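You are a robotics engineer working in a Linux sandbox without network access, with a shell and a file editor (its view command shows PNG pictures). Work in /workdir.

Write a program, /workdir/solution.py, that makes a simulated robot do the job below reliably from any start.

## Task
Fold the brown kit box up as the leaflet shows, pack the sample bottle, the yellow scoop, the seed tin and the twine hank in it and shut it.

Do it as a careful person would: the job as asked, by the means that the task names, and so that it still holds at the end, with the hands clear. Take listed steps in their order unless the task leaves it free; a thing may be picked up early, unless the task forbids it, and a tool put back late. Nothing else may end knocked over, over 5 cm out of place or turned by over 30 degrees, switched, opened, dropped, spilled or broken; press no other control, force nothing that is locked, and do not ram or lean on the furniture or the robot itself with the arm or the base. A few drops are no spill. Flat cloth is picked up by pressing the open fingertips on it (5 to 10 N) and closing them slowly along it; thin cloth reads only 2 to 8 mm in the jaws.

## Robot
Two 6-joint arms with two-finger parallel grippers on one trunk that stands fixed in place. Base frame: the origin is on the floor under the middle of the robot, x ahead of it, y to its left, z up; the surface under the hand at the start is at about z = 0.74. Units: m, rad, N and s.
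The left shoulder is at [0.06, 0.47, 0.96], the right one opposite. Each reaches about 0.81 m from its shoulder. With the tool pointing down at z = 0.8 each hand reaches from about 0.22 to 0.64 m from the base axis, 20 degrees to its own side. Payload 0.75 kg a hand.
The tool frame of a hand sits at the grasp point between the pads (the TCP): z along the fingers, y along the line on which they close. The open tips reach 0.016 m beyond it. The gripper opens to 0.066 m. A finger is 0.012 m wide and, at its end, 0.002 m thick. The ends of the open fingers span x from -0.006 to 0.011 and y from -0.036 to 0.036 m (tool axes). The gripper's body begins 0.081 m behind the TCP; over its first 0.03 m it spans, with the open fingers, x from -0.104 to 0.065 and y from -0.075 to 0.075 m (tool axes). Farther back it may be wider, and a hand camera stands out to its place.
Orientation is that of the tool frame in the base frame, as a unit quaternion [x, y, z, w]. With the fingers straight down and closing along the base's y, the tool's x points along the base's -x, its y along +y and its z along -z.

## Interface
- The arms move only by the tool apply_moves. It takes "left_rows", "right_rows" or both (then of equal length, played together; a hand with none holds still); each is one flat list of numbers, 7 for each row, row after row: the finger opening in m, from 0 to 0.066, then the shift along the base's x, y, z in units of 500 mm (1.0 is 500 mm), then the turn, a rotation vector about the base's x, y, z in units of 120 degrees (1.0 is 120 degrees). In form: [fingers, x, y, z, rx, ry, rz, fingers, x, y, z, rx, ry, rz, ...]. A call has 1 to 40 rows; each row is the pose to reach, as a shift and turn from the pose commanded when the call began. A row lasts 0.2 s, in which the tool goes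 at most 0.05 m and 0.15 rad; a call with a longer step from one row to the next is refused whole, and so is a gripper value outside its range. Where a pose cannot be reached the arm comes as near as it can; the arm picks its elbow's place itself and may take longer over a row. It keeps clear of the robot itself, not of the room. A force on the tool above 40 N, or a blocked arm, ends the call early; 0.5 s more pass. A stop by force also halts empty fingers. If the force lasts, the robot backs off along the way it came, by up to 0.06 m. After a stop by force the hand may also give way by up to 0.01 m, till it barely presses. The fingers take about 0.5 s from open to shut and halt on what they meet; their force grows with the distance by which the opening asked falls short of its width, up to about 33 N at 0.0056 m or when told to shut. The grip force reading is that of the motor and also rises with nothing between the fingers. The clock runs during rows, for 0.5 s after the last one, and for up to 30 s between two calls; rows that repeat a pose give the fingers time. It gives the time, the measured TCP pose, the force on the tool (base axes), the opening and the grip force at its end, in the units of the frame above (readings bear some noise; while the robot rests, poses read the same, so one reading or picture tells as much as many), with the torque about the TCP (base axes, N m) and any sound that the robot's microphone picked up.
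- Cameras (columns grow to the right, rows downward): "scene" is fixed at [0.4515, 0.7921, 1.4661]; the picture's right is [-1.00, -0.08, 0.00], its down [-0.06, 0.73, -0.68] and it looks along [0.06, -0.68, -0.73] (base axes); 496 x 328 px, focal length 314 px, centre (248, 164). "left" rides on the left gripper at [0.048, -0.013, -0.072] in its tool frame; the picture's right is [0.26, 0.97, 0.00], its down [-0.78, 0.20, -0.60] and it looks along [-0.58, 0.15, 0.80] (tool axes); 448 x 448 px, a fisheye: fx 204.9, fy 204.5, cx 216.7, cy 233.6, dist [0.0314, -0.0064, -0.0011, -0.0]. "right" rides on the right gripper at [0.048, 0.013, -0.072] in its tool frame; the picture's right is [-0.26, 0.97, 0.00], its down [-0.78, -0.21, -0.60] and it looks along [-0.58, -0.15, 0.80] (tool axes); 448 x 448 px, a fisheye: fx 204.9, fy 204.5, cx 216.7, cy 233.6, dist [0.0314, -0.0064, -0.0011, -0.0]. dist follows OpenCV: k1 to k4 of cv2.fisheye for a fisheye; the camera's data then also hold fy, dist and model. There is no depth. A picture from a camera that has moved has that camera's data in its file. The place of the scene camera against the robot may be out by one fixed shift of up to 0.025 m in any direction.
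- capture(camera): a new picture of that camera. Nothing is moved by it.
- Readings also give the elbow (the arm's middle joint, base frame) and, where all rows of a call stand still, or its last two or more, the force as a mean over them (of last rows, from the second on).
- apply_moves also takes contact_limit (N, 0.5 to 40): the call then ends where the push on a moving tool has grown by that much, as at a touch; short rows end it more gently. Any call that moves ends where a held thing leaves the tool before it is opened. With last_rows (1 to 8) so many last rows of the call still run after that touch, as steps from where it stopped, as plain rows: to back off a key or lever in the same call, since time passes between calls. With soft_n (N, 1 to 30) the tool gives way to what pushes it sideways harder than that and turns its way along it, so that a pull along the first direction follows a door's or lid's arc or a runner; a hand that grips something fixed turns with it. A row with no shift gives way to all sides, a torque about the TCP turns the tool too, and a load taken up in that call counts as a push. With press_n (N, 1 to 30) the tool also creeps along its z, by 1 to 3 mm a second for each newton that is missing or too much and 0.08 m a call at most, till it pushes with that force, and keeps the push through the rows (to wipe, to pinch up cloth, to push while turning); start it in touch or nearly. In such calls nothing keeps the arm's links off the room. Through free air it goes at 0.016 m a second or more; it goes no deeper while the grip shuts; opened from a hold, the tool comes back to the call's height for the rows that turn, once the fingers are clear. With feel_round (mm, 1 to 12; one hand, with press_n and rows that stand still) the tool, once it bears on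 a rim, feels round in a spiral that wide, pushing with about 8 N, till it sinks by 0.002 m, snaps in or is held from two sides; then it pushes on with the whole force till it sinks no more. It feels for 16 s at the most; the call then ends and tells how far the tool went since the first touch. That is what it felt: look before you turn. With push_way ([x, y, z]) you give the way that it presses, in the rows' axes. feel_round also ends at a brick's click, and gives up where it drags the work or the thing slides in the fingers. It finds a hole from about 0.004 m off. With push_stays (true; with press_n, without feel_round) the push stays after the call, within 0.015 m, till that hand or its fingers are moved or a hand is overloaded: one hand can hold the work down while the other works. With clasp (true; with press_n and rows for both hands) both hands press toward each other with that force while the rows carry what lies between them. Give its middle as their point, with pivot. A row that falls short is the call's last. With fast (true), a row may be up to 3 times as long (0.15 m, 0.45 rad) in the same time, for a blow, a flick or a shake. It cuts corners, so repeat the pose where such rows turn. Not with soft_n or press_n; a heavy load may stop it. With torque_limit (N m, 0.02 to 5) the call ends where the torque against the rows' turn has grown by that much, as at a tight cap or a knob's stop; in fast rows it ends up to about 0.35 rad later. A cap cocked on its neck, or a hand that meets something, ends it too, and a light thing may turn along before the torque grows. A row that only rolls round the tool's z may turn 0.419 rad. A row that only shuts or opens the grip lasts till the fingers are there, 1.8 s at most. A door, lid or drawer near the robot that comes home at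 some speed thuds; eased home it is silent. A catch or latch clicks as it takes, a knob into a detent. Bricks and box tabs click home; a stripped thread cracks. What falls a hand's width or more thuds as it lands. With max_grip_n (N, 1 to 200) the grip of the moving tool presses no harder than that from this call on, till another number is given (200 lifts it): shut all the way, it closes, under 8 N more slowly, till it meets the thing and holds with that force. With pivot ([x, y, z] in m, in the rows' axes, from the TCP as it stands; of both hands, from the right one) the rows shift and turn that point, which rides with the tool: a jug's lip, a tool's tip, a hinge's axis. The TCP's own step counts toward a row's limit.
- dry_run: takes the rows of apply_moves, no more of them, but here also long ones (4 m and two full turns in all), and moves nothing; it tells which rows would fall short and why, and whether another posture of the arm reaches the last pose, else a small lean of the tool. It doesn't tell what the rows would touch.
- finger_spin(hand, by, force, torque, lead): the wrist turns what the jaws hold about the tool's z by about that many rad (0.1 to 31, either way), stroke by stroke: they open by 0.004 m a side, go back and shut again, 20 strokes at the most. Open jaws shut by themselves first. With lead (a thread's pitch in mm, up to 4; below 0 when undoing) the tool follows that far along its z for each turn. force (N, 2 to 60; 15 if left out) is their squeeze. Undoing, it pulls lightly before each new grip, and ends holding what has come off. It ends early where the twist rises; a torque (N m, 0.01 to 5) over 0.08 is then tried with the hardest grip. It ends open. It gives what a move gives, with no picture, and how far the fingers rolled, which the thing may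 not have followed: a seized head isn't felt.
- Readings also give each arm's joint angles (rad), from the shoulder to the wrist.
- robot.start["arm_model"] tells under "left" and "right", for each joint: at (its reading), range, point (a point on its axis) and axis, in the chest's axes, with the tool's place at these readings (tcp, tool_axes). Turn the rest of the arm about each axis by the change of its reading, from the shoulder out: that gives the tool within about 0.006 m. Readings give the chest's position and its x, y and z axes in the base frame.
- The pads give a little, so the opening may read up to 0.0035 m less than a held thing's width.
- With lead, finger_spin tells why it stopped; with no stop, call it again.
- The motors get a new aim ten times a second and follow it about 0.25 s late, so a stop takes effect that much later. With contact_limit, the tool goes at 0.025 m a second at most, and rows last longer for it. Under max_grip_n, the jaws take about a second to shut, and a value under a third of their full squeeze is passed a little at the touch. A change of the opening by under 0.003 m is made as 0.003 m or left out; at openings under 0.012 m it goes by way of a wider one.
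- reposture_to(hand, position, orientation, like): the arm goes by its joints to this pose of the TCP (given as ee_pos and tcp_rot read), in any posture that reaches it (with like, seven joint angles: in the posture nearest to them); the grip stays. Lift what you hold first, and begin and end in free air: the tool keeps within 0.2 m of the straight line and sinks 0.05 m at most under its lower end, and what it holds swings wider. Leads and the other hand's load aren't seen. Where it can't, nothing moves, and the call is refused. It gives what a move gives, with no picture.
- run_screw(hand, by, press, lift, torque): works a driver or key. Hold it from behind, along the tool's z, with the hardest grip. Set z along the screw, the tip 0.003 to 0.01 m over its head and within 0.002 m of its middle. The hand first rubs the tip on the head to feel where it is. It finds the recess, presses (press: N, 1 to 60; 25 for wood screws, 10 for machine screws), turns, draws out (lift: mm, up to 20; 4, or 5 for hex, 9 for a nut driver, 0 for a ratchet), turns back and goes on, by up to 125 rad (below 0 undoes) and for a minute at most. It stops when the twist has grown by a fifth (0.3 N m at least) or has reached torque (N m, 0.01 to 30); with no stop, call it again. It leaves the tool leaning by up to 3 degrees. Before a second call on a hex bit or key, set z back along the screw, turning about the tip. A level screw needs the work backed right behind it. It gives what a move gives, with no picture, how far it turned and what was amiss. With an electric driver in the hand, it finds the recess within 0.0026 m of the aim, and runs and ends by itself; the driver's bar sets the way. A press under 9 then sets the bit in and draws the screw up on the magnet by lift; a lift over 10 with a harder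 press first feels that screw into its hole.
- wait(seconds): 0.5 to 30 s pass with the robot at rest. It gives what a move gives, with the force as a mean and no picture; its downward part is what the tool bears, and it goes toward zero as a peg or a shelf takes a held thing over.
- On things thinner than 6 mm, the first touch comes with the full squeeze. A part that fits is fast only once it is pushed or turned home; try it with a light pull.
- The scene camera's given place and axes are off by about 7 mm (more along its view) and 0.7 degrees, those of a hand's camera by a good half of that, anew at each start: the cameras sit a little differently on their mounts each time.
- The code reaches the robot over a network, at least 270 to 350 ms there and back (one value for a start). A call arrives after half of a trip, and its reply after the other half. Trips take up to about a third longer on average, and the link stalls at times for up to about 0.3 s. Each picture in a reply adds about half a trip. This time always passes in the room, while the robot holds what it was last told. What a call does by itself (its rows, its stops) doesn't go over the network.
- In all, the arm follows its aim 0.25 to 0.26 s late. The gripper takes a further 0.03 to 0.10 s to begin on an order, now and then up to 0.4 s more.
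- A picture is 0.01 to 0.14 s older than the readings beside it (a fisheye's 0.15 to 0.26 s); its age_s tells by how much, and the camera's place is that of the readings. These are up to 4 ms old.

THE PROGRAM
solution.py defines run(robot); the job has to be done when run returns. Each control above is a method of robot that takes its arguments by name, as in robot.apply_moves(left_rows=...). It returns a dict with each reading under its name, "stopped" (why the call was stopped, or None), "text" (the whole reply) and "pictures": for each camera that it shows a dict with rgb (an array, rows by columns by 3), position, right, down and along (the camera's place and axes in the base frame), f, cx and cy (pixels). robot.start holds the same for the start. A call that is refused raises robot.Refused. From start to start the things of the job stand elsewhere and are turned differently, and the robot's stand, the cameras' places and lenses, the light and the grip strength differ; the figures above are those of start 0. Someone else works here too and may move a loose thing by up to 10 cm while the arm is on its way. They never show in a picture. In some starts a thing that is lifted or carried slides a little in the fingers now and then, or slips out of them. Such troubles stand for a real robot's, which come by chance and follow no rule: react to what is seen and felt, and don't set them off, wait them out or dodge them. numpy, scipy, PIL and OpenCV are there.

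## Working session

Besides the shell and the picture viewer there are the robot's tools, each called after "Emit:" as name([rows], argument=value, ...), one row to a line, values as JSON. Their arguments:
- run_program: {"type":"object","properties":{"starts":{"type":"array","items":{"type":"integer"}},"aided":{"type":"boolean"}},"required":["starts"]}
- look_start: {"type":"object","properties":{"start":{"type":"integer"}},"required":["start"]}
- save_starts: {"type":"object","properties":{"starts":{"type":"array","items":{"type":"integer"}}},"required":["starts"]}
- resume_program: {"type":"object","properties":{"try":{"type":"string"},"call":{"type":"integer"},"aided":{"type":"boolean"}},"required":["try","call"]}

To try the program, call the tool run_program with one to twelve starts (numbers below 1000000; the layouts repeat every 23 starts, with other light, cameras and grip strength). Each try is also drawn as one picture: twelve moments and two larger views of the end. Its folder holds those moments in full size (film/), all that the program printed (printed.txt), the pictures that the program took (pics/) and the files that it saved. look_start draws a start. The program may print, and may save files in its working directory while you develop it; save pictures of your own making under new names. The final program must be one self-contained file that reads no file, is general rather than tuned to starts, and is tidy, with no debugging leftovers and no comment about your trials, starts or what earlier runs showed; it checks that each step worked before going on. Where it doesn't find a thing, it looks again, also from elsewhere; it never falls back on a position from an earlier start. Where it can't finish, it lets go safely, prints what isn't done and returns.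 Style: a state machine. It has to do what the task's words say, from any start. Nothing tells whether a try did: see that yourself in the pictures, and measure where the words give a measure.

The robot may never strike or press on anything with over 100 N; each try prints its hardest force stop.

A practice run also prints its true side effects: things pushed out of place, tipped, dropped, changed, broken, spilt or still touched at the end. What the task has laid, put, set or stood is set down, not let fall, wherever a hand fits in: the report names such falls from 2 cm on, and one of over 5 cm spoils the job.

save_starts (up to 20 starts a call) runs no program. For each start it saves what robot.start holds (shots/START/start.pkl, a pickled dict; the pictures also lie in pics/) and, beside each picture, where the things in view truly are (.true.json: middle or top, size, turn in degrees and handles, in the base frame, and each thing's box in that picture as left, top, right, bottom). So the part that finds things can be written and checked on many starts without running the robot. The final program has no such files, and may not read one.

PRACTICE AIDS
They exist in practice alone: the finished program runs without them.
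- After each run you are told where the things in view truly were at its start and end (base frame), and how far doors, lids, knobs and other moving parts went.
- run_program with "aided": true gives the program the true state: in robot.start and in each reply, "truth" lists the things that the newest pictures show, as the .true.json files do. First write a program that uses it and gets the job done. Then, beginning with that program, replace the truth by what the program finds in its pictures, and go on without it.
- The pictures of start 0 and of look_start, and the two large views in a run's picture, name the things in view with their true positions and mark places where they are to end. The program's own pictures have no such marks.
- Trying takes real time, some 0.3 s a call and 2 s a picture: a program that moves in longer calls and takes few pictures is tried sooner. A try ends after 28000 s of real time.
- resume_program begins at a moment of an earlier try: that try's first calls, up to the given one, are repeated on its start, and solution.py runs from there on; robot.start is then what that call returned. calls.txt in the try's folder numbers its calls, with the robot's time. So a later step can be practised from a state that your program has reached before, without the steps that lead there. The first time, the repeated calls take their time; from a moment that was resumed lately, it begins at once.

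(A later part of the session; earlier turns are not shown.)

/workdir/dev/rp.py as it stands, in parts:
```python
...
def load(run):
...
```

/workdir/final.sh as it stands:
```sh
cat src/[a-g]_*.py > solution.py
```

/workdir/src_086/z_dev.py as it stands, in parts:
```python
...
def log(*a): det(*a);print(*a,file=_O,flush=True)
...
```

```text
truly, at the start (base frame, m): brown kit box middle [0.433, 0.146, 0.741], turned 20.0 degrees; sample bottle middle [0.425, -0.279, 0.759], turned 86.0 degrees; brown kit box inside top [0.432, 0.148, 0.743], turned 20.0 degrees; yellow scoop middle [0.432, -0.173, 0.759], turned 86.0 degrees; seed tin middle [0.51, -0.293, 0.759], turned 86.0 degrees; twine hank middle [0.517, -0.183, 0.759], turned 86.0 degrees; goods board middle [0.473, -0.236, 0.748], turned 86.0 degrees; brown kit box left side middle [0.317, 0.105, 0.741], turned to 0.0 degrees (shut 90.0, open 0.0); brown kit box left front ear middle [0.347, 0.02, 0.741], turned to -0.0 degrees (shut 90.0, open 0.0); brown kit box left back ear middle [0.288, 0.188, 0.741], turned to 0.0 degrees (shut 90.0, open 0.0); brown kit box front wall middle [0.462, 0.063, 0.741], turned to -0.0 degrees (shut 90.0, open 0.0); brown kit box left lid wing middle [0.268, 0.272, 0.741], turned to 0.0 degrees (shut 90.0, open 0.0); brown kit box inner wall middle [0.479, 0.017, 0.741], turned to -0.0 degrees (shut 90.0, open 0.0); brown kit box back wall middle [0.403, 0.23, 0.741], turned to -0.0 degrees (shut 90.0, open 0.0); brown kit box wall top middle [0.471, 0.04, 0.741], turned to -0.0 degrees (shut 90.0, open 0.0); brown kit box lid middle [0.375, 0.308, 0.741], turned to -0.0 degrees (shut 90.0, open 0.0)
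truly, at the end (base frame, m): brown kit box middle [0.368, 0.175, 0.741], turned -17.0 degrees; brown kit box inside top [0.369, 0.176, 0.743], turned -17.0 degrees; brown kit box left back ear middle [0.314, 0.258, 0.763], turned to 89.4 degrees (shut 90.0, open 0.0); brown kit box back wall middle [0.389, 0.239, 0.763], turned to 87.2 degrees (shut 90.0, open 0.0); brown kit box left lid wing middle [0.277, 0.209, 0.767], turned to 87.6 degrees (shut 90.0, open 0.0); brown kit box lid middle [0.371, 0.181, 0.783], turned to 94.5 degrees (shut 90.0, open 0.0); brown kit box left side middle [0.272, 0.205, 0.763], turned to 90.1 degrees (shut 90.0, open 0.0); brown kit box wall top middle [0.349, 0.114, 0.785], turned to 84.7 degrees (shut 90.0, open 0.0); brown kit box left front ear middle [0.278, 0.137, 0.763], turned to 89.5 degrees (shut 90.0, open 0.0); goods board middle [0.473, -0.236, 0.748], turned 86.0 degrees; brown kit box lid flap middle [0.352, 0.122, 0.764], turned to 85.1 degrees (shut 90.0, open 0.0); brown kit box inner wall middle [0.351, 0.118, 0.764], turned to 94.3 degrees (shut 90.0, open 0.0); brown kit box front wall middle [0.348, 0.111, 0.763], turned to 89.3 degrees (shut 90.0, open 0.0); brown kit box right side middle [0.465, 0.144, 0.763], turned to 91.0 degrees (shut 90.0, open 0.0); red tray middle [0.614, -0.49, 0.752], turned -90.0 degrees
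truly, parts that move: brown kit box left side turns from 90 (shut) to 0 (open) degrees: 0 at the start, 0 to 161.3 on the way, 90.1 at the end; brown kit box left front ear turns from 90 (shut) to 0 (open) degrees: -0 at the start, -78.9 to 157.7 on the way, 89.5 at the end; brown kit box left back ear turns from 90 (shut) to 0 (open) degrees: 0 at the start, -78.9 to 159.8 on the way, 89.4 at the end; brown kit box front wall turns from 90 (shut) to 0 (open) degrees: -0 at the start, -0 to 90.6 on the way, 89.3 at the end; brown kit box left lid wing turns from 90 (shut) to 0 (open) degrees: 0 at the start, 0 to 162.8 on the way, 87.6 at the end; brown kit box inner wall turns from 90 (shut) to 0 (open) degrees: -0 at the start, -0.2 to 109.2 on the way, 94.3 at the end; brown kit box back wall turns from 90 (shut) to 0 (open) degrees: -0 at the start, -1.6 to 90.6 on the way, 87.2 at the end; brown kit box wall top turns from 90 (shut) to 0 (open) degrees: -0 at the start, -0 to 124.1 on the way, 84.7 at the end

start 99: the program ran to its end; ended at 1161 s after 531 calls; force stops 2, the hardest at 54 N; side effects: none; picture: runs/086_start99/film.png
truly, at the start (base frame, m): brown kit box middle [0.306, 0.214, 0.741], turned 30.0 degrees; sample bottle middle [0.478, -0.252, 0.759], turned -177.0 degrees; brown kit box inside top [0.305, 0.215, 0.743], turned 30.0 degrees; yellow scoop middle [0.371, -0.257, 0.759], turned -177.0 degrees; seed tin middle [0.482, -0.166, 0.759], turned -177.0 degrees; twine hank middle [0.372, -0.172, 0.759], turned -177.0 degrees; brown kit box wall top middle [0.363, 0.116, 0.741], turned to -0.0 degrees (shut 90.0, open 0.0); brown kit box front wall middle [0.351, 0.138, 0.741], turned to -0.0 degrees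 (shut 90.0, open 0.0); brown kit box inner wall middle [0.376, 0.095, 0.741], turned to -0.0 degrees (shut 90.0, open 0.0); brown kit box left front ear middle [0.246, 0.074, 0.741], turned to -0.0 degrees (shut 90.0, open 0.0); brown kit box left side middle [0.2, 0.152, 0.741], turned to 0.0 degrees (shut 90.0, open 0.0); brown kit box right front ear middle [0.458, 0.198, 0.741], turned to -0.0 degrees (shut 90.0, open 0.0); goods board middle [0.429, -0.209, 0.748], turned -177.0 degrees; brown kit box right side middle [0.413, 0.276, 0.741], turned to 0.0 degrees (shut 90.0, open 0.0); brown kit box back wall middle [0.262, 0.29, 0.741], turned to -0.0 degrees (shut 90.0, open 0.0); brown kit box left back ear middle [0.156, 0.228, 0.741], turned to 0.0 degrees (shut 90.0, open 0.0)
truly, at the end (base frame, m): brown kit box middle [0.364, 0.166, 0.741], turned -17.0 degrees; brown kit box inside top [0.364, 0.168, 0.743], turned -17.0 degrees; brown kit box left back ear middle [0.309, 0.25, 0.763], turned to 89.3 degrees (shut 90.0, open 0.0); brown kit box back wall middle [0.384, 0.231, 0.763], turned to 87.2 degrees (shut 90.0, open 0.0); brown kit box lid middle [0.366, 0.173, 0.782], turned to 95.1 degrees (shut 90.0, open 0.0); brown kit box left lid wing middle [0.272, 0.2, 0.766], turned to 87.5 degrees (shut 90.0, open 0.0); brown kit box left side middle [0.267, 0.196, 0.763], turned to 90.0 degrees (shut 90.0, open 0.0); goods board middle [0.432, -0.194, 0.748], turned -178.0 degrees; brown kit box wall top middle [0.345, 0.106, 0.784], turned to 94.2 degrees (shut 90.0, open 0.0); brown kit box left front ear middle [0.274, 0.128, 0.763], turned to 89.5 degrees (shut 90.0, open 0.0); brown kit box lid flap middle [0.348, 0.114, 0.762], turned to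 84.4 degrees (shut 90.0, open 0.0); brown kit box inner wall middle [0.347, 0.109, 0.763], turned to 84.8 degrees (shut 90.0, open 0.0); brown kit box front wall middle [0.344, 0.102, 0.763], turned to 89.3 degrees (shut 90.0, open 0.0); brown kit box right side middle [0.461, 0.137, 0.763], turned to 90.7 degrees (shut 90.0, open 0.0); red tray middle [0.564, -0.49, 0.752], turned -90.0 degrees
truly, parts that move: brown kit box wall top turns from 90 (shut) to 0 (open) degrees: -0 at the start, -0 to 113.6 on the way, 94.2 at the end; brown kit box front wall turns from 90 (shut) to 0 (open) degrees: -0 at the start, -0 to 91.5 on the way, 89.3 at the end; brown kit box inner wall turns from 90 (shut) to 0 (open) degrees: -0 at the start, -0.1 to 109.8 on the way, 84.8 at the end; brown kit box left front ear turns from 90 (shut) to 0 (open) degrees: -0 at the start, -78.9 to 159.1 on the way, 89.5 at the end; brown kit box left side turns from 90 (shut) to 0 (open) degrees: 0 at the start, 0 to 161.7 on the way, 90 at the end; brown kit box right front ear turns from 90 (shut) to 0 (open) degrees: -0 at the start, -78.9 to 158.7 on the way, 89.6 at the end; brown kit box right side turns from 90 (shut) to 0 (open) degrees: 0 at the start, 0 to 161 on the way, 90.7 at the end; brown kit box back wall turns from 90 (shut) to 0 (open) degrees: -0 at the start, -1.9 to 90.6 on the way, 87.2 at the end

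start 100: the program ran to its end; ended at 1167 s after 511 calls; force stops 1, the hardest at 52 N; side effects: none; picture: runs/086_start100/film.png
truly, at the start (base frame, m): brown kit box middle [0.485, 0.174, 0.741], turned -22.0 degrees; sample bottle middle [0.558, -0.217, 0.759], turned -115.0 degrees; brown kit box inside top [0.485, 0.176, 0.743], turned -22.0 degrees; yellow scoop middle [0.514, -0.314, 0.759], turned -115.0 degrees; seed tin middle [0.484, -0.174, 0.759], turned -115.0 degrees; twine hank middle [0.438, -0.274, 0.759], turned -115.0 degrees; brown kit box left front ear middle [0.337, 0.136, 0.741], turned to -0.0 degrees (shut 90.0, open 0.0); goods board middle [0.498, -0.241, 0.748], turned -115.0 degrees; brown kit box left side middle [0.37, 0.22, 0.741], turned to 0.0 degrees (shut 90.0, open 0.0); brown kit box inner wall middle [0.434, 0.046, 0.741], turned to -0.0 degrees (shut 90.0, open 0.0); brown kit box wall top middle [0.443, 0.069, 0.741], turned to -0.0 degrees (shut 90.0, open 0.0); brown kit box front wall middle [0.452, 0.092, 0.741], turned to -0.0 degrees (shut 90.0, open 0.0); brown kit box left back ear middle [0.403, 0.301, 0.741], turned to 0.0 degrees (shut 90.0, open 0.0); brown kit box right front ear middle [0.566, 0.045, 0.741], turned to -0.0 degrees (shut 90.0, open 0.0); brown kit box back wall middle [0.517, 0.256, 0.741], turned to -0.0 degrees (shut 90.0, open 0.0)
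truly, at the end (base frame, m): brown kit box middle [0.373, 0.166, 0.741], turned -18.0 degrees; brown kit box inside top [0.373, 0.168, 0.743], turned -18.0 degrees; brown kit box left back ear middle [0.319, 0.25, 0.763], turned to 89.3 degrees (shut 90.0, open 0.0); brown kit box back wall middle [0.394, 0.231, 0.763], turned to 87.2 degrees (shut 90.0, open 0.0); brown kit box lid middle [0.375, 0.173, 0.782], turned to 95.0 degrees (shut 90.0, open 0.0); brown kit box left lid wing middle [0.281, 0.201, 0.766], turned to 87.5 degrees (shut 90.0, open 0.0); brown kit box left side middle [0.276, 0.198, 0.763], turned to 89.7 degrees (shut 90.0, open 0.0); brown kit box wall top middle [0.353, 0.106, 0.784], turned to 93.3 degrees (shut 90.0, open 0.0); brown kit box left front ear middle [0.282, 0.129, 0.763], turned to 89.5 degrees (shut 90.0, open 0.0); brown kit box lid flap middle [0.356, 0.114, 0.763], turned to 84.5 degrees (shut 90.0, open 0.0); brown kit box inner wall middle [0.354, 0.109, 0.763], turned to 85.7 degrees (shut 90.0, open 0.0); goods board middle [0.498, -0.241, 0.748], turned -115.0 degrees; brown kit box front wall middle [0.352, 0.103, 0.763], turned to 89.3 degrees (shut 90.0, open 0.0); brown kit box right side middle [0.469, 0.135, 0.763], turned to 90.2 degrees (shut 90.0, open 0.0)
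truly, parts that move: brown kit box left front ear turns from 90 (shut) to 0 (open) degrees: -0 at the start, -48.9 to 158.4 on the way, 89.5 at the end; brown kit box left side turns from 90 (shut) to 0 (open) degrees: 0 at the start, 0 to 155.2 on the way, 89.7 at the end; brown kit box inner wall turns from 90 (shut) to 0 (open) degrees: -0 at the start, -0.1 to 110.3 on the way, 85.7 at the end; brown kit box wall top turns from 90 (shut) to 0 (open) degrees: -0 at the start, -0 to 116.6 on the way, 93.3 at the end; brown kit box front wall turns from 90 (shut) to 0 (open) degrees: -0 at the start, -0 to 90.9 on the way, 89.3 at the end; brown kit box left back ear turns from 90 (shut) to 0 (open) degrees: 0 at the start, -49.2 to 158 on the way, 89.3 at the end; brown kit box right front ear turns from 90 (shut) to 0 (open) degrees: -0 at the start, -78.9 to 157.5 on the way, 89.5 at the end; brown kit box back wall turns from 90 (shut) to 0 (open) degrees: -0 at the start, -1 to 90.6 on the way, 87.2 at the end

start 101: the program ran to its end; ended at 1137 s after 525 calls; force stops 0; side effects: none; picture: runs/086_start101/film.png
truly, at the start (base frame, m): brown kit box middle [0.445, 0.305, 0.741], turned -176.0 degrees; sample bottle middle [0.399, -0.105, 0.759], turned -109.0 degrees; brown kit box inside top [0.445, 0.303, 0.743], turned -176.0 degrees; yellow scoop middle [0.364, -0.206, 0.759], turned -109.0 degrees; seed tin middle [0.322, -0.069, 0.759], turned -109.0 degrees; twine hank middle [0.286, -0.173, 0.759], turned -109.0 degrees; brown kit box right back ear middle [0.329, 0.208, 0.741], turned to 0.0 degrees (shut 90.0, open 0.0); brown kit box back wall middle [0.452, 0.217, 0.741], turned to -0.0 degrees (shut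 90.0, open 0.0); brown kit box right lid wing middle [0.345, 0.123, 0.741], turned to 0.0 degrees (shut 90.0, open 0.0); brown kit box right side middle [0.322, 0.296, 0.741], turned to 0.0 degrees (shut 90.0, open 0.0); brown kit box lid middle [0.458, 0.134, 0.741], turned to -0.0 degrees (shut 90.0, open 0.0); brown kit box lid flap middle [0.463, 0.055, 0.741], turned to 0.0 degrees (shut 90.0, open 0.0); brown kit box right front ear middle [0.316, 0.386, 0.741], turned to -0.0 degrees (shut 90.0, open 0.0); goods board middle [0.342, -0.134, 0.748], turned -109.0 degrees; brown kit box front wall middle [0.439, 0.393, 0.741], turned to -0.0 degrees (shut 90.0, open 0.0); brown kit box left back ear middle [0.574, 0.226, 0.741], turned to 0.0 degrees (shut 90.0, open 0.0)
truly, at the end (base frame, m): brown kit box middle [0.383, 0.172, 0.741], turned -15.0 degrees; brown kit box inside top [0.383, 0.174, 0.743], turned -15.0 degrees; brown kit box left back ear middle [0.325, 0.254, 0.763], turned to 89.3 degrees (shut 90.0, open 0.0); brown kit box back wall middle [0.4, 0.237, 0.763], turned to 87.1 degrees (shut 90.0, open 0.0); brown kit box lid middle [0.384, 0.179, 0.783], turned to 94.5 degrees (shut 90.0, open 0.0); brown kit box left lid wing middle [0.29, 0.202, 0.767], turned to 87.7 degrees (shut 90.0, open 0.0); brown kit box left side middle [0.285, 0.199, 0.763], turned to 89.8 degrees (shut 90.0, open 0.0); brown kit box wall top middle [0.366, 0.111, 0.785], turned to 81.1 degrees (shut 90.0, open 0.0); brown kit box left front ear middle [0.294, 0.13, 0.763], turned to 89.5 degrees (shut 90.0, open 0.0); brown kit box lid flap middle [0.368, 0.119, 0.764], turned to 85.1 degrees (shut 90.0, open 0.0); brown kit box inner wall middle [0.367,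 0.115, 0.764], turned to 97.9 degrees (shut 90.0, open 0.0); goods board middle [0.342, -0.134, 0.748], turned -109.0 degrees; brown kit box front wall middle [0.365, 0.108, 0.763], turned to 89.4 degrees (shut 90.0, open 0.0); brown kit box right side middle [0.48, 0.146, 0.763], turned to 90.7 degrees (shut 90.0, open 0.0); red tray middle [0.614, -0.44, 0.752], turned -90.0 degrees; dosing cup middle [0.604, -0.63, 0.925], turned -90.0 degrees
truly, parts that move: brown kit box right back ear turns from 90 (shut) to 0 (open) degrees: 0 at the start, -71 to 158.1 on the way, 89.4 at the end; brown kit box back wall turns from 90 (shut) to 0 (open) degrees: -0 at the start, -1.6 to 90.6 on the way, 87.1 at the end; brown kit box right lid wing turns from 90 (shut) to 0 (open) degrees: 0 at the start, 0 to 163 on the way, 87.7 at the end; brown kit box right side turns from 90 (shut) to 0 (open) degrees: 0 at the start, 0 to 159.5 on the way, 90.7 at the end; brown kit box lid turns from 90 (shut) to 0 (open) degrees: -0 at the start, -0.8 to 94.5 on the way, 94.5 at the end; brown kit box lid flap turns from 90 (shut) to 0 (open) degrees: 0 at the start, 0 to 100.8 on the way, 85.1 at the end; brown kit box right front ear turns from 90 (shut) to 0 (open) degrees: -0 at the start, -71.1 to 160.5 on the way, 89.6 at the end; brown kit box front wall turns from 90 (shut) to 0 (open) degrees: -0 at the start, -0.1 to 90.7 on the way, 89.4 at the end
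```

```bash
cd /workdir; for d in runs/086_*; do echo "${d#runs/086_} $(grep "RECOVER\|ABORT\|REVIEW" $d/out.txt | cut -c1-45 | tr '\n' ';') $(grep ^end $d/out.txt | grep -o 'ttle.*')"; done; grep "^put\|TROUBLE" runs/086_start99/out.txt | cut -c1-70; cd dev; python - <<'E'
import pickle
L=pickle.load(open('/workdir/runs/086_start99/log.pkl','rb'));last=None
for i,r in enumerate(L):
    for t in r['truth']:
        if t['name']=='goods board':
            c=complex(*t['centre'][:2])*1000
            if last and abs(c-last[1])>2: print(last[0],i,r['tag'],c-last[1])
            last=i,c
E
```

```text
start100  ttle:37,-19,12,0 coop:33,34,12,0  tin:-52,35,12,-1 hank:-53,-19,12,-1
start101  ttle:35,-1,12,2 coop:32,29,12,-5  tin:-42,40,12,-3 hank:-52,-18,12,0
start90 RECOVER the seed tin is not in the jaws; ttle:39,34,12,0 coop:34,-19,12,-1  tin:-49,33,12,-1 hank:-50,-20,12,-1
start91  ttle:36,38,12,-1 coop:36,-15,12,0  tin:-49,39,12,-1 hank:-51,-17,12,-2
start92 RECOVER the seed tin is not in the jaws; ttle:39,-19,12,1 coop:34,35,12,1  tin:-50,-15,12,-1 hank:-52,38,12,0
start93  ttle:37,-17,12,0 coop:37,31,12,-4  tin:-52,-13,12,-1 hank:-51,40,12,-1
start94  ttle:37,32,12,-1 coop:35,-18,12,1  tin:-50,34,12,0 hank:-52,-19,12,0
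start95  ttle:43,35,12,0 coop:36,-18,12,-1  tin:-51,-15,12,-1 hank:-49,39,12,-2
start96  ttle:38,36,12,-5 coop:34,-16,12,-2  tin:-50,38,12,-1 hank:-51,-18,12,-1
start97  ttle:37,35,12,0 coop:35,-19,12,2  tin:-51,-14,12,-1 hank:-53,41,12,-2
start98 RECOVER the twine hank is not in the jaws; ttle:42,-20,12,0 coop:37,33,12,1  tin:-49,-14,12,-2 hank:-48,39,12,-1
start99 RECOVER the sample bottle is not in the jaws;RECOVER the sample bottle is not in the jaws; ttle:34,-17,12,0 coop:37,40,12,7  tin:-49,35,12,-1 hank:-52,-19,12,-1
put sample bottle r(0,180,0) c325 t714+5 TROUBLE the sample bottle is 
put yellow scoop r(0,180,0) c344 t758+13 
put yellow scoop l(0,0,0) c358 t791+16 ttle:216,-380,19,-19 coop:20,35
put seed tin r(0,180,0) c377 t829+14 
put seed tin l(0,0,0) c391 t862+16 ttle:224,-378,19,-17 coop:36,35,12,
put twine hank r(0,0,0) c410 t900+14 
put twine hank l(0,180,0) c424 t933+17 ttle:224,-375,19,-17 coop:36,36
put sample bottle r(0,180,0) c441 t968+4 TROUBLE the sample bottle is 
put sample bottle r(0,180,0) c460 t1009+14 
put sample bottle l(0,0,0) c474 t1042+15 ttle:33,-20,12,0 coop:36,37,1
76 79 _v (-1+4j)
80 82 _v (3+9j)
```

```bash
cd /workdir; n=$(grep -n "^ #76 " runs/086_start99/det.txt | head -1 | cut -d: -f1); sed -n "$n,$((n+44))p" runs/086_start99/det.txt | cut -c1-110; echo ...; grep -n " c43[6-9] \| c44[0-3] " -A1 runs/086_start99/det.txt | cut -c1-110
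```

```text
 #76 spot bottle 0.87 486,-250,-178,750 r35 d8,2,-1 z759 t0
   c323 pick r 250,-437,15 232,-382,15 e2 F5/5 g58.5/58/0 
   c324 pick r 248,-427,15 236,-393,15 e2 F7/6 g35.5/0/8 
   c325 pick r 246,-427,64 234,-393,63 e1 F8/-7 g35.5/0/8 
  ! stopped in row 5 (right hand): the held thing left the tool; the commanded pose is now the
   c327 put r 28,-202,64 28,-202,64 e3 F25/1 g0.0/0/0 
put sample bottle r(0,180,0) c325 t714+5 TROUBLE the sample bottle is not in the jaws
RECOVER the sample bottle is not in the jaws
   c328 rise l -50,180,169 -49,229,165 e1 F3/-2 g49.9/50/0 
   c329 rise r 39,-208,154 17,-203,154 e2 F9/-8 g22.0/22/0 
   c331 overlook l -50,180,177 -50,229,172 e1 F8/-8 g49.9/50/0 
   c333 overlook l -54,24,177 -34,86,177 e4 F1/-0 g65.9/66/0 
 #77 survey  379,211,-15 d2,2,1 t0 T=94(-9) I=85(+9) B=36 0.1s
survey  c330 t727+5 B=36 
   c336 rise l -54,23,175 -33,86,175 e2 F11/-0 g65.9/66/0 
   c338 overlook r 212,-471,175 168,-423,175 e2 F15/-3 g65.5/66/0 
 #79 spot bottle 0.81 488,-226,146,750 r190 d11,-2,-1 z759 t0
search  c335 t733+10 
   c340 hover r 160,-478,80 141,-415,80 e3 F6/4 g65.5/66/0 
 #80 find  scoop 0.81 379,-253,-176,750 r35 d8,1,0 z759 t0
   c342 pick r 153,-469,14 134,-410,14 e1 F7/7 g61.6/62/0 
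   c343 pick r 150,-457,14 140,-424,14 e1 F10/8 g34.9/0/8 
   c344 pick r 149,-456,65 139,-423,65 e1 F7/-7 g34.8/0/9 
   c345 put r 46,-209,68 12,-200,68 e6 F26/-0 g34.8/0/9 
 #81 find  scoop 0.77 338,-12,229,804 r16 d7,5,-3 z815 t2
   c347 put r 46,-208,28 13,-200,28 e3 F11/3 g34.8/0/9 
   c348 put r 47,-207,2.8 14,-198,2.9 e3 F7/6 g34.8/0/9 
   c349 put r 49,-208,3.0 9,-198,3.2 e3 F18/1 g40.8/41/0 
   c350 put r 52,-207,77 12,-197,77 e3 F8/-7 g40.8/41/0 
   c351 put r 64,-211,77 0,-194,77 e2 F10/-8 g65.8/66/0 
put yellow scoop r(0,180,0) c344 t758+13 
   c352 rise r 53,-248,156 -11,-232,156 e2 F23/-1 g65.8/66/0 
   c354 hover l -1,-195,70 62,-212,71 e3 F7/4 g65.9/66/0 
 #82 find  scoop 0.92 339,-11,233,740 r35 d7,4,1 z749 t0
   c356 pick l 0,-191,6 57,-215,6 e2 F6/5 g61.9/62/0 
   c357 pick l 11,-196,2.7 44,-210,2.5 e2 F13/4 g35.6/0/8 
   c358 pick l 13,-198,64 44,-211,64 e2 F8/-8 g34.4/0/9 
   c359 put l 12,17,64 12,50,64 e3 F15/-4 g33.5/0/8 
 #83 put  379,212,-15 d2,3,1 t0 T=94(-9) I=85(+9) 0.1s
 #84 find  scoop 0.63 433,234,352,799 r16 d13,4,1 z815 t8
   c362 put l -1,16,29 -2,50,30 e3 F6/4 g33.5/0/8 
   c363 put l -3,15,3.1 -3,49,3.3 e4 F11/8 g33.5/0/8 
   c364 put l -2,12,3.1 -2,52,3.3 e4 F6/-3 g39.6/40/0 mv1,-3
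   c365 put l 2,10,82 2,50,82 e2 F9/-8 g39.5/40/0 
   c366 put l 4,-3,85 4,63,85 e4 F9/-5 g66.0/66/0 
...
453:   c437 hover r 227,-422,79 247,-359,79 e3 F18/0 g66.0/66/0 
454- #103 spot bottle 0.88 488,-214,145,750 r35 d8,3,-1 z759 t0
455:   c439 pick r 220,-406,16 239,-351,16 e2 F6/4 g58.0/58/0 
456:   c440 pick r 223,-395,14 235,-362,15 e1 F7/3 g35.5/0/8 
457:   c441 pick r 223,-396,64 234,-362,64 e2 F8/-7 g35.5/0/8 
458-  ! stopped in row 6 (right hand): the held thing left the tool; the commanded pose is now the
459:   c443 put r 31,-215,62 31,-215,62 e3 F23/1 g0.0/0/0 
460:put sample bottle r(0,180,0) c441 t968+4 TROUBLE the sample bottle is not in the jaws
461-RECOVER the sample bottle is not in the jaws
```

```bash
cd /workdir; bash final.sh; wc -l solution.py; python -m pyflakes solution.py 2>&1 | head; python -c "import solution"; grep -n "print(\|open(\|truth\|pickle\|start [0-9]" solution.py; awk 'length>135' solution.py | wc -l; sed -n 1,24p solution.py; diff src_084/b_model.py src/b_model.py | grep '^>' | cut -c1-150
```

```text
2377 solution.py
python3.13: No module named pyflakes
2368:            print(f'Not done: could not {state.__doc__}, nor what follows it.')
2373:                print(f'The {arm.name} hand could not be parked.')
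1
"""Folds the kit box as its leaflet shows, packs the four goods in it and shuts the lid.

The left hand folds while the right one holds the card down. Both hand cameras follow a jointed model of the box, and
every state of the job looks at its result before it hands over to the next.
Lengths are in mm and forces in N; creases, tilts and yaws are in degrees, joints in rad.
"""
import math
import re
from collections import Counter, namedtuple
from contextlib import suppress
from functools import cached_property
from itertools import product

import cv2
import numpy as np
from scipy.ndimage import gaussian_filter, map_coordinates
from scipy.optimize import least_squares
from scipy.spatial.transform import Rotation

TABLE = 740.0
UP = np.array([0.0, 0.0, 1.0])
DOWNWARD = np.diag([-1.0, 1.0, -1.0])
TIPS = np.array([4.7, 0.0, 16.0])  # midway between the fingertips, in the tool's axes
OPEN = 66.0
> RAYS = unit(np.array([(x, y, math.hypot(x, y) / math.tan(math.radians(math.hypot(x, y))))
>                       for x, y in product(np.arange(-56.25, 57, 2.5), repeat=2) if math.hypot(x, y) < 57]))
>     def card(self):
>         """How much each pixel has the colour of card, from -1 to 1."""
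>         grey = np.clip(np.percentile(self.warm[self.hidden == 0], 3), -0.2, 0.3)
>         return np.clip((self.warm - grey - 0.3) / 0.12, -1, 1) * (self.hidden == 0)
> 
>     @cached_property
>         leads = np.clip(self['top'] - self['inner'], -angles, angles)
>         self.doubts[name] = [{'top': (a + lead) / 2, 'inner': (a - lead) / 2} for a, lead in zip(angles, leads)]
>     def cover(self, view, x):
>         """How much more card than table the picture shows within the box's outline."""
>         place, axes = self.camera(view, x)
>         votes = sample(view.card, view.project(RAYS, (0, np.eye(3))), 0)
>         met = Shape(x[self.CREASES]).cast(place, RAYS[votes != 0] @ axes.T)[1]
>         return votes[votes != 0] @ (met >= 0)
> 
>         total = sum(self.cover(view, x) for view in views) / 2
>             scores.append(sample(view.card, view.project(world, self.eye(view, self.x)), 0) @ vote)
> 
>     def review(self, views):
>         """Tries every free crease through its whole range, in case one was misread or has been bent unnoticed."""
>         for name in PANELS:
>             if self.loose[NUMBER[name]] and name != 'top':
>                 self.doubt(name, -55 * ('ear' in name), 105)
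>         choices, self.doubts = sum(self.doubts.values(), []), {}
>         best = self.likely(views, choices, 1)[0]
>         if self.evidence(views, best, 3) > self.evidence(views, self.x, 3) + 12:
>             self.loosen(best != self.x, 8)
>             self.x = best
```

Emit:
run_program(starts=[102,103,104,105,106,107,108,109,110,111,112,113])

```text
start 102: the program ran to its end; ended at 1056 s after 480 calls; force stops 1, the hardest at 50 N; side effects: none; picture: runs/087_start102/film.png
truly, at the start (base frame, m): brown kit box middle [0.365, 0.327, 0.741], turned 30.0 degrees; sample bottle middle [0.358, 0.079, 0.759], turned -1.0 degrees; brown kit box inside top [0.364, 0.328, 0.743], turned 30.0 degrees; yellow scoop middle [0.464, 0.076, 0.759], turned -1.0 degrees; seed tin middle [0.347, -0.006, 0.759], turned -1.0 degrees; twine hank middle [0.457, -0.008, 0.759], turned -1.0 degrees; brown kit box back wall middle [0.32, 0.403, 0.741], turned to -0.0 degrees (shut 90.0, open 0.0); brown kit box lid middle [0.278, 0.474, 0.741], turned to -0.0 degrees (shut 90.0, open 0.0); brown kit box right back ear middle [0.427, 0.465, 0.741], turned to 0.0 degrees (shut 90.0, open 0.0); brown kit box right side middle [0.471, 0.389, 0.741], turned to 0.0 degrees (shut 90.0, open 0.0); goods board middle [0.403, 0.033, 0.748], turned -1.0 degrees; brown kit box left back ear middle [0.215, 0.34, 0.741], turned to 0.0 degrees (shut 90.0, open 0.0); brown kit box left side middle [0.259, 0.264, 0.741], turned to 0.0 degrees (shut 90.0, open 0.0); brown kit box front wall middle [0.41, 0.251, 0.741], turned to -0.0 degrees (shut 90.0, open 0.0); brown kit box wall top middle [0.423, 0.229, 0.741], turned to -0.0 degrees (shut 90.0,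 open 0.0); brown kit box right lid wing middle [0.374, 0.534, 0.741], turned to 0.0 degrees (shut 90.0, open 0.0)
truly, at the end (base frame, m): brown kit box inside top [0.334, 0.18, 0.743], turned -3.0 degrees; brown kit box back wall middle [0.338, 0.246, 0.763], turned to 87.1 degrees (shut 90.0, open 0.0); brown kit box left back ear middle [0.26, 0.246, 0.763], turned to 89.3 degrees (shut 90.0, open 0.0); brown kit box lid middle [0.334, 0.186, 0.783], turned to 93.9 degrees (shut 90.0, open 0.0); brown kit box left lid wing middle [0.237, 0.189, 0.767], turned to 87.4 degrees (shut 90.0, open 0.0); brown kit box left side middle [0.232, 0.184, 0.763], turned to 89.4 degrees (shut 90.0, open 0.0); brown kit box wall top middle [0.33, 0.115, 0.785], turned to 82.0 degrees (shut 90.0, open 0.0); brown kit box right side middle [0.435, 0.173, 0.763], turned to 89.6 degrees (shut 90.0, open 0.0); brown kit box lid flap middle [0.331, 0.123, 0.765], turned to 85.7 degrees (shut 90.0, open 0.0); brown kit box inner wall middle [0.331, 0.119, 0.764], turned to 97.0 degrees (shut 90.0, open 0.0); brown kit box front wall middle [0.33, 0.112, 0.763], turned to 89.4 degrees (shut 90.0, open 0.0); brown kit box left front ear middle [0.256, 0.119, 0.763], turned to 89.5 degrees (shut 90.0, open 0.0); dosing cup middle [0.604, -0.53, 0.925], turned -90.0 degrees; lock ring middle [0.604, -0.53, 0.899], turned -90.0 degrees; red tray middle [0.614, -0.34, 0.752], turned -90.0 degrees; goods board middle [0.402, 0.011, 0.748], turned -3.0 degrees
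truly, parts that move: brown kit box back wall turns from 90 (shut) to 0 (open) degrees: -0 at the start, -0.7 to 90.6 on the way, 87.1 at the end; brown kit box lid turns from 90 (shut) to 0 (open) degrees: -0 at the start, -0.8 to 93.9 on the way, 93.9 at the end; brown kit box right back ear turns from 90 (shut) to 0 (open) degrees: 0 at the start, -78.8 to 157.4 on the way, 89.3 at the end; brown kit box right side turns from 90 (shut) to 0 (open) degrees: 0 at the start, 0 to 160.9 on the way, 89.6 at the end; brown kit box left back ear turns from 90 (shut) to 0 (open) degrees: 0 at the start, -78.9 to 158.9 on the way, 89.3 at the end; brown kit box left side turns from 90 (shut) to 0 (open) degrees: 0 at the start, 0 to 161.1 on the way, 89.4 at the end; brown kit box front wall turns from 90 (shut) to 0 (open) degrees: -0 at the start, -0 to 90.6 on the way, 89.4 at the end; brown kit box wall top turns from 90 (shut) to 0 (open) degrees: -0 at the start, -0 to 99.4 on the way, 82 at the end

start 103: the program ran to its end; ended at 1099 s after 508 calls; force stops 1, the hardest at 44 N; side effects: none; picture: runs/087_start103/film.png
truly, at the start (base frame, m): brown kit box middle [0.338, 0.261, 0.741], turned -27.0 degrees; sample bottle middle [0.522, -0.064, 0.759], turned -167.0 degrees; brown kit box inside top [0.339, 0.263, 0.743], turned -27.0 degrees; yellow scoop middle [0.418, -0.087, 0.759], turned -167.0 degrees; seed tin middle [0.511, 0.021, 0.759], turned -167.0 degrees; twine hank middle [0.404, -0.003, 0.759], turned -167.0 degrees; brown kit box lid middle [0.417, 0.413, 0.741], turned to -0.0 degrees (shut 90.0, open 0.0); brown kit box back wall middle [0.379, 0.339, 0.741], turned to -0.0 degrees (shut 90.0, open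 0.0); brown kit box right lid wing middle [0.518, 0.364, 0.741], turned to 0.0 degrees (shut 90.0, open 0.0); brown kit box lid flap middle [0.453, 0.483, 0.741], turned to 0.0 degrees (shut 90.0, open 0.0); brown kit box right back ear middle [0.488, 0.282, 0.741], turned to 0.0 degrees (shut 90.0, open 0.0); brown kit box left lid wing middle [0.318, 0.467, 0.741], turned to 0.0 degrees (shut 90.0, open 0.0); brown kit box left back ear middle [0.269, 0.395, 0.741], turned to 0.0 degrees (shut 90.0, open 0.0); brown kit box right side middle [0.448, 0.204, 0.741], turned to 0.0 degrees (shut 90.0, open 0.0); goods board middle [0.466, -0.03, 0.748], turned -167.0 degrees; brown kit box inner wall middle [0.275, 0.139, 0.741], turned to -0.0 degrees (shut 90.0, open 0.0)
truly, at the end (base frame, m): brown kit box middle [0.375, 0.18, 0.741], turned -19.0 degrees; brown kit box inside top [0.375, 0.182, 0.743], turned -19.0 degrees; brown kit box left back ear middle [0.322, 0.265, 0.763], turned to 89.3 degrees (shut 90.0, open 0.0); brown kit box back wall middle [0.396, 0.245, 0.763], turned to 87.0 degrees (shut 90.0, open 0.0); brown kit box left lid wing middle [0.284, 0.216, 0.768], turned to 88.8 degrees (shut 90.0, open 0.0); brown kit box lid middle [0.377, 0.187, 0.784], turned to 93.0 degrees (shut 90.0, open 0.0); brown kit box left side middle [0.278, 0.213, 0.763], turned to 89.5 degrees (shut 90.0, open 0.0); brown kit box wall top middle [0.354, 0.12, 0.785], turned to 83.8 degrees (shut 90.0, open 0.0); brown kit box left front ear middle [0.284, 0.144, 0.763], turned to 89.5 degrees (shut 90.0, open 0.0); brown kit box lid flap middle [0.357, 0.128, 0.767], turned to 86.4 degrees (shut 90.0, open 0.0); brown kit box inner wall middle [0.355, 0.124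, 0.764], turned to 95.2 degrees (shut 90.0, open 0.0); brown kit box front wall middle [0.353, 0.117, 0.763], turned to 89.3 degrees (shut 90.0, open 0.0); brown kit box right side middle [0.47, 0.148, 0.763], turned to 90.7 degrees (shut 90.0, open 0.0); red tray middle [0.614, -0.39, 0.752], turned -90.0 degrees; goods board middle [0.467, -0.029, 0.748], turned -167.0 degrees; dosing cup middle [0.604, -0.58, 0.925], turned -90.0 degrees
truly, parts that move: brown kit box lid turns from 90 (shut) to 0 (open) degrees: -0 at the start, -0.7 to 93 on the way, 93 at the end; brown kit box back wall turns from 90 (shut) to 0 (open) degrees: -0 at the start, -1 to 90.6 on the way, 87 at the end; brown kit box right lid wing turns from 90 (shut) to 0 (open) degrees: 0 at the start, 0 to 166.4 on the way, 88.4 at the end; brown kit box lid flap turns from 90 (shut) to 0 (open) degrees: 0 at the start, 0 to 108 on the way, 86.4 at the end; brown kit box right back ear turns from 90 (shut) to 0 (open) degrees: 0 at the start, -74.4 to 158.2 on the way, 89.4 at the end; brown kit box left lid wing turns from 90 (shut) to 0 (open) degrees: 0 at the start, 0 to 165.5 on the way, 88.8 at the end; brown kit box left back ear turns from 90 (shut) to 0 (open) degrees: 0 at the start, -78.4 to 161.4 on the way, 89.3 at the end; brown kit box right side turns from 90 (shut) to 0 (open) degrees: 0 at the start, 0 to 160.1 on the way, 90.7 at the end

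start 104: the program ran to its end; ended at 1181 s after 547 calls; force stops 1, the hardest at 47 N; side effects: none; picture: runs/087_start104/film.png
truly, at the start (base frame, m): brown kit box middle [0.392, 0.114, 0.741], turned -32.0 degrees; sample bottle middle [0.359, -0.277, 0.759], turned 111.0 degrees; brown kit box inside top [0.393, 0.115, 0.743], turned -32.0 degrees; yellow scoop middle [0.321, -0.177, 0.759], turned 111.0 degrees; seed tin middle [0.442, -0.255, 0.759], turned 111.0 degrees; twine hank middle [0.403, -0.152, 0.759], turned 111.0 degrees; goods board middle [0.385, -0.218, 0.748], turned 111.0 degrees; brown kit box wall top middle [0.332, 0.018, 0.741], turned to -0.0 degrees (shut 90.0, open 0.0); brown kit box front wall middle [0.345, 0.039, 0.741], turned to -0.0 degrees (shut 90.0, open 0.0); brown kit box inner wall middle [0.319, -0.003, 0.741], turned to -0.0 degrees (shut 90.0, open 0.0); brown kit box left front ear middle [0.24, 0.103, 0.741], turned to -0.0 degrees (shut 90.0, open 0.0); red tray middle [0.664, -0.44, 0.752], turned -90.0 degrees; dosing cup middle [0.654, -0.63, 0.925], turned -90.0 degrees; lock ring middle [0.654, -0.63, 0.899], turned -90.0 degrees; brown kit box left side middle [0.288, 0.18, 0.741], turned to 0.0 degrees (shut 90.0, open 0.0); brown kit box right front ear middle [0.448, -0.028, 0.741], turned to -0.0 degrees (shut 90.0, open 0.0)
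truly, at the end (base frame, m): brown kit box middle [0.375, 0.17, 0.741], turned -18.0 degrees; brown kit box inside top [0.376, 0.172, 0.743], turned -18.0 degrees; brown kit box left back ear middle [0.322, 0.255, 0.763], turned to 89.3 degrees (shut 90.0, open 0.0); brown kit box back wall middle [0.397, 0.234, 0.763], turned to 87.2 degrees (shut 90.0, open 0.0); brown kit box left lid wing middle [0.284, 0.206, 0.766], turned to 87.5 degrees (shut 90.0, open 0.0); brown kit box lid middle [0.377, 0.177, 0.782], turned to 94.8 degrees (shut 90.0, open 0.0); brown kit box left side middle [0.279, 0.202, 0.763], turned to 89.7 degrees (shut 90.0, open 0.0); goods board middle [0.385, -0.218, 0.748], turned 111.0 degrees; brown kit box wall top middle [0.355, 0.11, 0.784], turned to 90.9 degrees (shut 90.0, open 0.0); brown kit box left front ear middle [0.284, 0.134, 0.763], turned to 89.5 degrees (shut 90.0, open 0.0); brown kit box lid flap middle [0.358, 0.118, 0.763], turned to 84.7 degrees (shut 90.0, open 0.0); brown kit box inner wall middle [0.356, 0.114, 0.763], turned to 88.2 degrees (shut 90.0, open 0.0); brown kit box front wall middle [0.354, 0.107, 0.763], turned to 89.3 degrees (shut 90.0, open 0.0); brown kit box right side middle [0.472, 0.138, 0.763], turned to 89.5 degrees (shut 90.0, open 0.0); red tray middle [0.664, -0.44, 0.752], turned -90.0 degrees
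truly, parts that move: brown kit box wall top turns from 90 (shut) to 0 (open) degrees: -0 at the start, -0 to 105.5 on the way, 90.9 at the end; brown kit box front wall turns from 90 (shut) to 0 (open) degrees: -0 at the start, -0.1 to 90.7 on the way, 89.3 at the end; brown kit box inner wall turns from 90 (shut) to 0 (open) degrees: -0 at the start, -0.1 to 109.4 on the way, 88.2 at the end; brown kit box left front ear turns from 90 (shut) to 0 (open) degrees: -0 at the start, -75.9 to 159.4 on the way, 89.5 at the end; brown kit box left side turns from 90 (shut) to 0 (open) degrees: 0 at the start, 0 to 159.7 on the way, 89.7 at the end; brown kit box right front ear turns from 90 (shut) to 0 (open) degrees: -0 at the start, -73 to 158.6 on the way, 89.5 at the end; brown kit box back wall turns from 90 (shut) to 0 (open) degrees: -0 at the start, -1 to 90.6 on the way, 87.2 at the end; brown kit box right side turns from 90 (shut) to 0 (open) degrees: 0 at the start, 0 to 159.2 on the way, 89.5 at the end

start 105: the program ran to its end; ended at 1074 s after 489 calls; force stops 1, the hardest at 51 N; side effects: none; picture: runs/087_start105/film.png
truly, at the start (base frame, m): brown kit box middle [0.407, 0.313, 0.741], turned 143.0 degrees; sample bottle middle [0.485, 0.026, 0.759], turned -5.0 degrees; brown kit box inside top [0.406, 0.311, 0.743], turned 143.0 degrees; yellow scoop middle [0.591, 0.017, 0.759], turned -5.0 degrees; seed tin middle [0.469, -0.058, 0.759], turned -5.0 degrees; twine hank middle [0.578, -0.067, 0.759], turned -5.0 degrees; brown kit box front wall middle [0.46, 0.383, 0.741], turned to -0.0 degrees (shut 90.0, open 0.0); brown kit box left side middle [0.505, 0.239, 0.741], turned to 0.0 degrees (shut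 90.0, open 0.0); brown kit box wall top middle [0.475, 0.403, 0.741], turned to -0.0 degrees (shut 90.0, open 0.0); brown kit box back wall middle [0.354, 0.242, 0.741], turned to -0.0 degrees (shut 90.0, open 0.0); brown kit box left front ear middle [0.559, 0.311, 0.741], turned to -0.0 degrees (shut 90.0, open 0.0); brown kit box inner wall middle [0.489, 0.423, 0.741], turned to -0.0 degrees (shut 90.0, open 0.0); brown kit box left back ear middle [0.452, 0.169, 0.741], turned to 0.0 degrees (shut 90.0, open 0.0); brown kit box right side middle [0.308, 0.387, 0.741], turned to 0.0 degrees (shut 90.0, open 0.0); brown kit box right front ear middle [0.363, 0.459, 0.741], turned to 0.0 degrees (shut 90.0, open 0.0); brown kit box right back ear middle [0.256, 0.317, 0.741], turned to 0.0 degrees (shut 90.0, open 0.0)
truly, at the end (base frame, m): brown kit box middle [0.363, 0.171, 0.741], turned -15.0 degrees; brown kit box inside top [0.363, 0.172, 0.743], turned -15.0 degrees; brown kit box left back ear middle [0.304, 0.251, 0.763], turned to 89.3 degrees (shut 90.0, open 0.0); brown kit box back wall middle [0.38, 0.236, 0.763], turned to 87.1 degrees (shut 90.0, open 0.0); brown kit box lid middle [0.365, 0.177, 0.783], turned to 94.4 degrees (shut 90.0, open 0.0); brown kit box left lid wing middle [0.27, 0.2, 0.767], turned to 87.5 degrees (shut 90.0, open 0.0); brown kit box left side middle [0.265, 0.196, 0.763], turned to 90.0 degrees (shut 90.0, open 0.0); brown kit box wall top middle [0.347, 0.109, 0.784], turned to 94.9 degrees (shut 90.0, open 0.0); brown kit box lid flap middle [0.349, 0.117, 0.764], turned to 85.1 degrees (shut 90.0, open 0.0); brown kit box inner wall middle [0.348, 0.113, 0.763], turned to 84.1 degrees (shut 90.0, open 0.0);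 brown kit box front wall middle [0.346, 0.106, 0.763], turned to 89.3 degrees (shut 90.0, open 0.0); brown kit box right side middle [0.461, 0.145, 0.763], turned to 90.1 degrees (shut 90.0, open 0.0); dosing cup middle [0.654, -0.53, 0.925], turned -90.0 degrees; lock ring middle [0.654, -0.53, 0.899], turned -90.0 degrees; red tray middle [0.664, -0.34, 0.752], turned -90.0 degrees; goods board middle [0.527, -0.024, 0.748], turned -5.0 degrees
truly, parts that move: brown kit box front wall turns from 90 (shut) to 0 (open) degrees: -0 at the start, -0.1 to 90.9 on the way, 89.3 at the end; brown kit box left side turns from 90 (shut) to 0 (open) degrees: 0 at the start, 0 to 159.7 on the way, 90 at the end; brown kit box wall top turns from 90 (shut) to 0 (open) degrees: -0 at the start, -0 to 113 on the way, 94.9 at the end; brown kit box back wall turns from 90 (shut) to 0 (open) degrees: -0 at the start, -1 to 90.6 on the way, 87.1 at the end; brown kit box left front ear turns from 90 (shut) to 0 (open) degrees: -0 at the start, -74.6 to 158.2 on the way, 89.5 at the end; brown kit box inner wall turns from 90 (shut) to 0 (open) degrees: -0 at the start, -0.1 to 110.4 on the way, 84.1 at the end; brown kit box left back ear turns from 90 (shut) to 0 (open) degrees: 0 at the start, -74.5 to 158.7 on the way, 89.3 at the end; brown kit box right side turns from 90 (shut) to 0 (open) degrees: 0 at the start, 0 to 151.9 on the way, 90.1 at the end

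start 106: the program ran to its end; ended at 1163 s after 535 calls; force stops 3, the hardest at 48 N; side effects: none; picture: runs/087_start106/film.png
truly, at the start (base frame, m): brown kit box middle [0.325, 0.322, 0.741], turned -42.0 degrees; sample bottle middle [0.356, -0.016, 0.759], turned -4.0 degrees; brown kit box inside top [0.326, 0.323, 0.743], turned -42.0 degrees; yellow scoop middle [0.463, -0.024, 0.759], turned -4.0 degrees; seed tin middle [0.342, -0.1, 0.759], turned -4.0 degrees; twine hank middle [0.451, -0.108, 0.759], turned -4.0 degrees; goods board middle [0.399, -0.064, 0.748], turned -4.0 degrees; brown kit box front wall middle [0.266, 0.257, 0.741], turned to -0.0 degrees (shut 90.0, open 0.0); brown kit box wall top middle [0.249, 0.238, 0.741], turned to -0.0 degrees (shut 90.0, open 0.0); brown kit box right front ear middle [0.356, 0.173, 0.741], turned to -0.0 degrees (shut 90.0, open 0.0); brown kit box right side middle [0.417, 0.24, 0.741], turned to 0.0 degrees (shut 90.0, open 0.0); brown kit box inner wall middle [0.233, 0.22, 0.741], turned to -0.0 degrees (shut 90.0, open 0.0); brown kit box back wall middle [0.384, 0.388, 0.741], turned to -0.0 degrees (shut 90.0, open 0.0); brown kit box right back ear middle [0.475, 0.305, 0.741], turned to 0.0 degrees (shut 90.0, open 0.0); brown kit box left front ear middle [0.173, 0.338, 0.741], turned to -0.0 degrees (shut 90.0, open 0.0); brown kit box left side middle [0.234, 0.405, 0.741], turned to 0.0 degrees (shut 90.0, open 0.0)
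truly, at the end (base frame, m): brown kit box middle [0.366, 0.166, 0.741], turned -19.0 degrees; brown kit box inside top [0.366, 0.168, 0.743], turned -19.0 degrees; brown kit box left back ear middle [0.314, 0.251, 0.763], turned to 89.3 degrees (shut 90.0, open 0.0); brown kit box back wall middle [0.388, 0.23, 0.763], turned to 87.1 degrees (shut 90.0, open 0.0); brown kit box lid middle [0.368, 0.173, 0.783], turned to 94.3 degrees (shut 90.0, open 0.0); brown kit box left lid wing middle [0.275, 0.203, 0.767], turned to 87.4 degrees (shut 90.0, open 0.0); brown kit box left side middle [0.27, 0.2, 0.763], turned to 89.5 degrees (shut 90.0, open 0.0); brown kit box wall top middle [0.345, 0.106, 0.784], turned to 92.3 degrees (shut 90.0, open 0.0); brown kit box left front ear middle [0.275, 0.131, 0.763], turned to 89.5 degrees (shut 90.0, open 0.0); brown kit box lid flap middle [0.348, 0.114, 0.764], turned to 85.2 degrees (shut 90.0, open 0.0); brown kit box inner wall middle [0.346, 0.11, 0.763], turned to 86.8 degrees (shut 90.0, open 0.0); brown kit box front wall middle [0.344, 0.103, 0.763], turned to 89.3 degrees (shut 90.0, open 0.0); brown kit box right side middle [0.462, 0.133, 0.763], turned to 89.8 degrees (shut 90.0, open 0.0); goods board middle [0.399, -0.064, 0.748], turned -4.0 degrees; red tray middle [0.614, -0.39, 0.752], turned -90.0 degrees; hand sprayer middle [0.604, -0.581, 0.819], turned -90.0 degrees
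truly, parts that move: brown kit box front wall turns from 90 (shut) to 0 (open) degrees: -0 at the start, -0 to 90.6 on the way, 89.3 at the end; brown kit box wall top turns from 90 (shut) to 0 (open) degrees: -0 at the start, -0 to 100.3 on the way, 92.3 at the end; brown kit box right front ear turns from 90 (shut) to 0 (open) degrees: -0 at the start, -77.1 to 158.3 on the way, 89.5 at the end; brown kit box right side turns from 90 (shut) to 0 (open) degrees: 0 at the start, 0 to 160.7 on the way, 89.8 at the end; brown kit box inner wall turns from 90 (shut) to 0 (open) degrees: -0 at the start, -0.1 to 110.6 on the way, 86.8 at the end; brown kit box back wall turns from 90 (shut) to 0 (open) degrees: -0 at the start, -2.3 to 90.6 on the way, 87.1 at the end; brown kit box right back ear turns from 90 (shut) to 0 (open) degrees: 0 at the start, -77.1 to 157.9 on the way, 89.3 at the end; brown kit box left front ear turns from 90 (shut) to 0 (open) degrees: -0 at the start, -77.8 to 158.4 on the way, 89.5 at the end

start 107: the program ran to its end; ended at 1064 s after 483 calls; force stops 0; side effects: none; picture: runs/087_start107/film.png
truly, at the start (base frame, m): brown kit box middle [0.287, 0.187, 0.741], turned -33.0 degrees; sample bottle middle [0.427, -0.404, 0.759], turned 176.0 degrees; brown kit box inside top [0.288, 0.188, 0.743], turned -33.0 degrees; yellow scoop middle [0.321, -0.396, 0.759], turned 176.0 degrees; seed tin middle [0.442, -0.32, 0.759], turned 176.0 degrees; twine hank middle [0.333, -0.311, 0.759], turned 176.0 degrees; brown kit box right front ear middle [0.342, 0.045, 0.741], turned to -0.0 degrees (shut 90.0, open 0.0); brown kit box inner wall middle [0.213, 0.071, 0.741], turned to -0.0 degrees (shut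 90.0, open 0.0); brown kit box wall top middle [0.226, 0.092, 0.741], turned to -0.0 degrees (shut 90.0, open 0.0); brown kit box front wall middle [0.239, 0.113, 0.741], turned to -0.0 degrees (shut 90.0, open 0.0); goods board middle [0.384, -0.355, 0.748], turned 176.0 degrees; brown kit box right side middle [0.391, 0.12, 0.741], turned to 0.0 degrees (shut 90.0, open 0.0); red tray middle [0.564, -0.54, 0.752], turned -90.0 degrees; dosing cup middle [0.554, -0.73, 0.925], turned -90.0 degrees; brown kit box right back ear middle [0.438, 0.194, 0.741], turned to 0.0 degrees (shut 90.0, open 0.0); lock ring middle [0.554, -0.73, 0.899], turned -90.0 degrees
truly, at the end (base frame, m): brown kit box middle [0.37, 0.175, 0.741], turned -17.0 degrees; brown kit box inside top [0.371, 0.177, 0.743], turned -17.0 degrees; brown kit box left back ear middle [0.315, 0.259, 0.763], turned to 89.3 degrees (shut 90.0, open 0.0); brown kit box back wall middle [0.39, 0.24, 0.763], turned to 87.3 degrees (shut 90.0, open 0.0); brown kit box lid middle [0.372, 0.182, 0.781], turned to 95.8 degrees (shut 90.0, open 0.0); brown kit box left lid wing middle [0.279, 0.209, 0.765], turned to 88.7 degrees (shut 90.0, open 0.0); goods board middle [0.386, -0.348, 0.748], turned 175.0 degrees; brown kit box left side middle [0.273, 0.205, 0.763], turned to 89.9 degrees (shut 90.0, open 0.0); brown kit box wall top middle [0.352, 0.115, 0.784], turned to 94.9 degrees (shut 90.0, open 0.0); brown kit box left front ear middle [0.281, 0.136, 0.763], turned to 89.5 degrees (shut 90.0, open 0.0); brown kit box lid flap middle [0.354, 0.123, 0.761], turned to 83.7 degrees (shut 90.0, open 0.0); brown kit box inner wall middle [0.353, 0.118, 0.763], turned to 84.2 degrees (shut 90.0, open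 0.0); brown kit box front wall middle [0.351, 0.112, 0.763], turned to 89.4 degrees (shut 90.0, open 0.0); brown kit box right side middle [0.467, 0.146, 0.763], turned to 90.2 degrees (shut 90.0, open 0.0); red tray middle [0.564, -0.54, 0.752], turned -90.0 degrees
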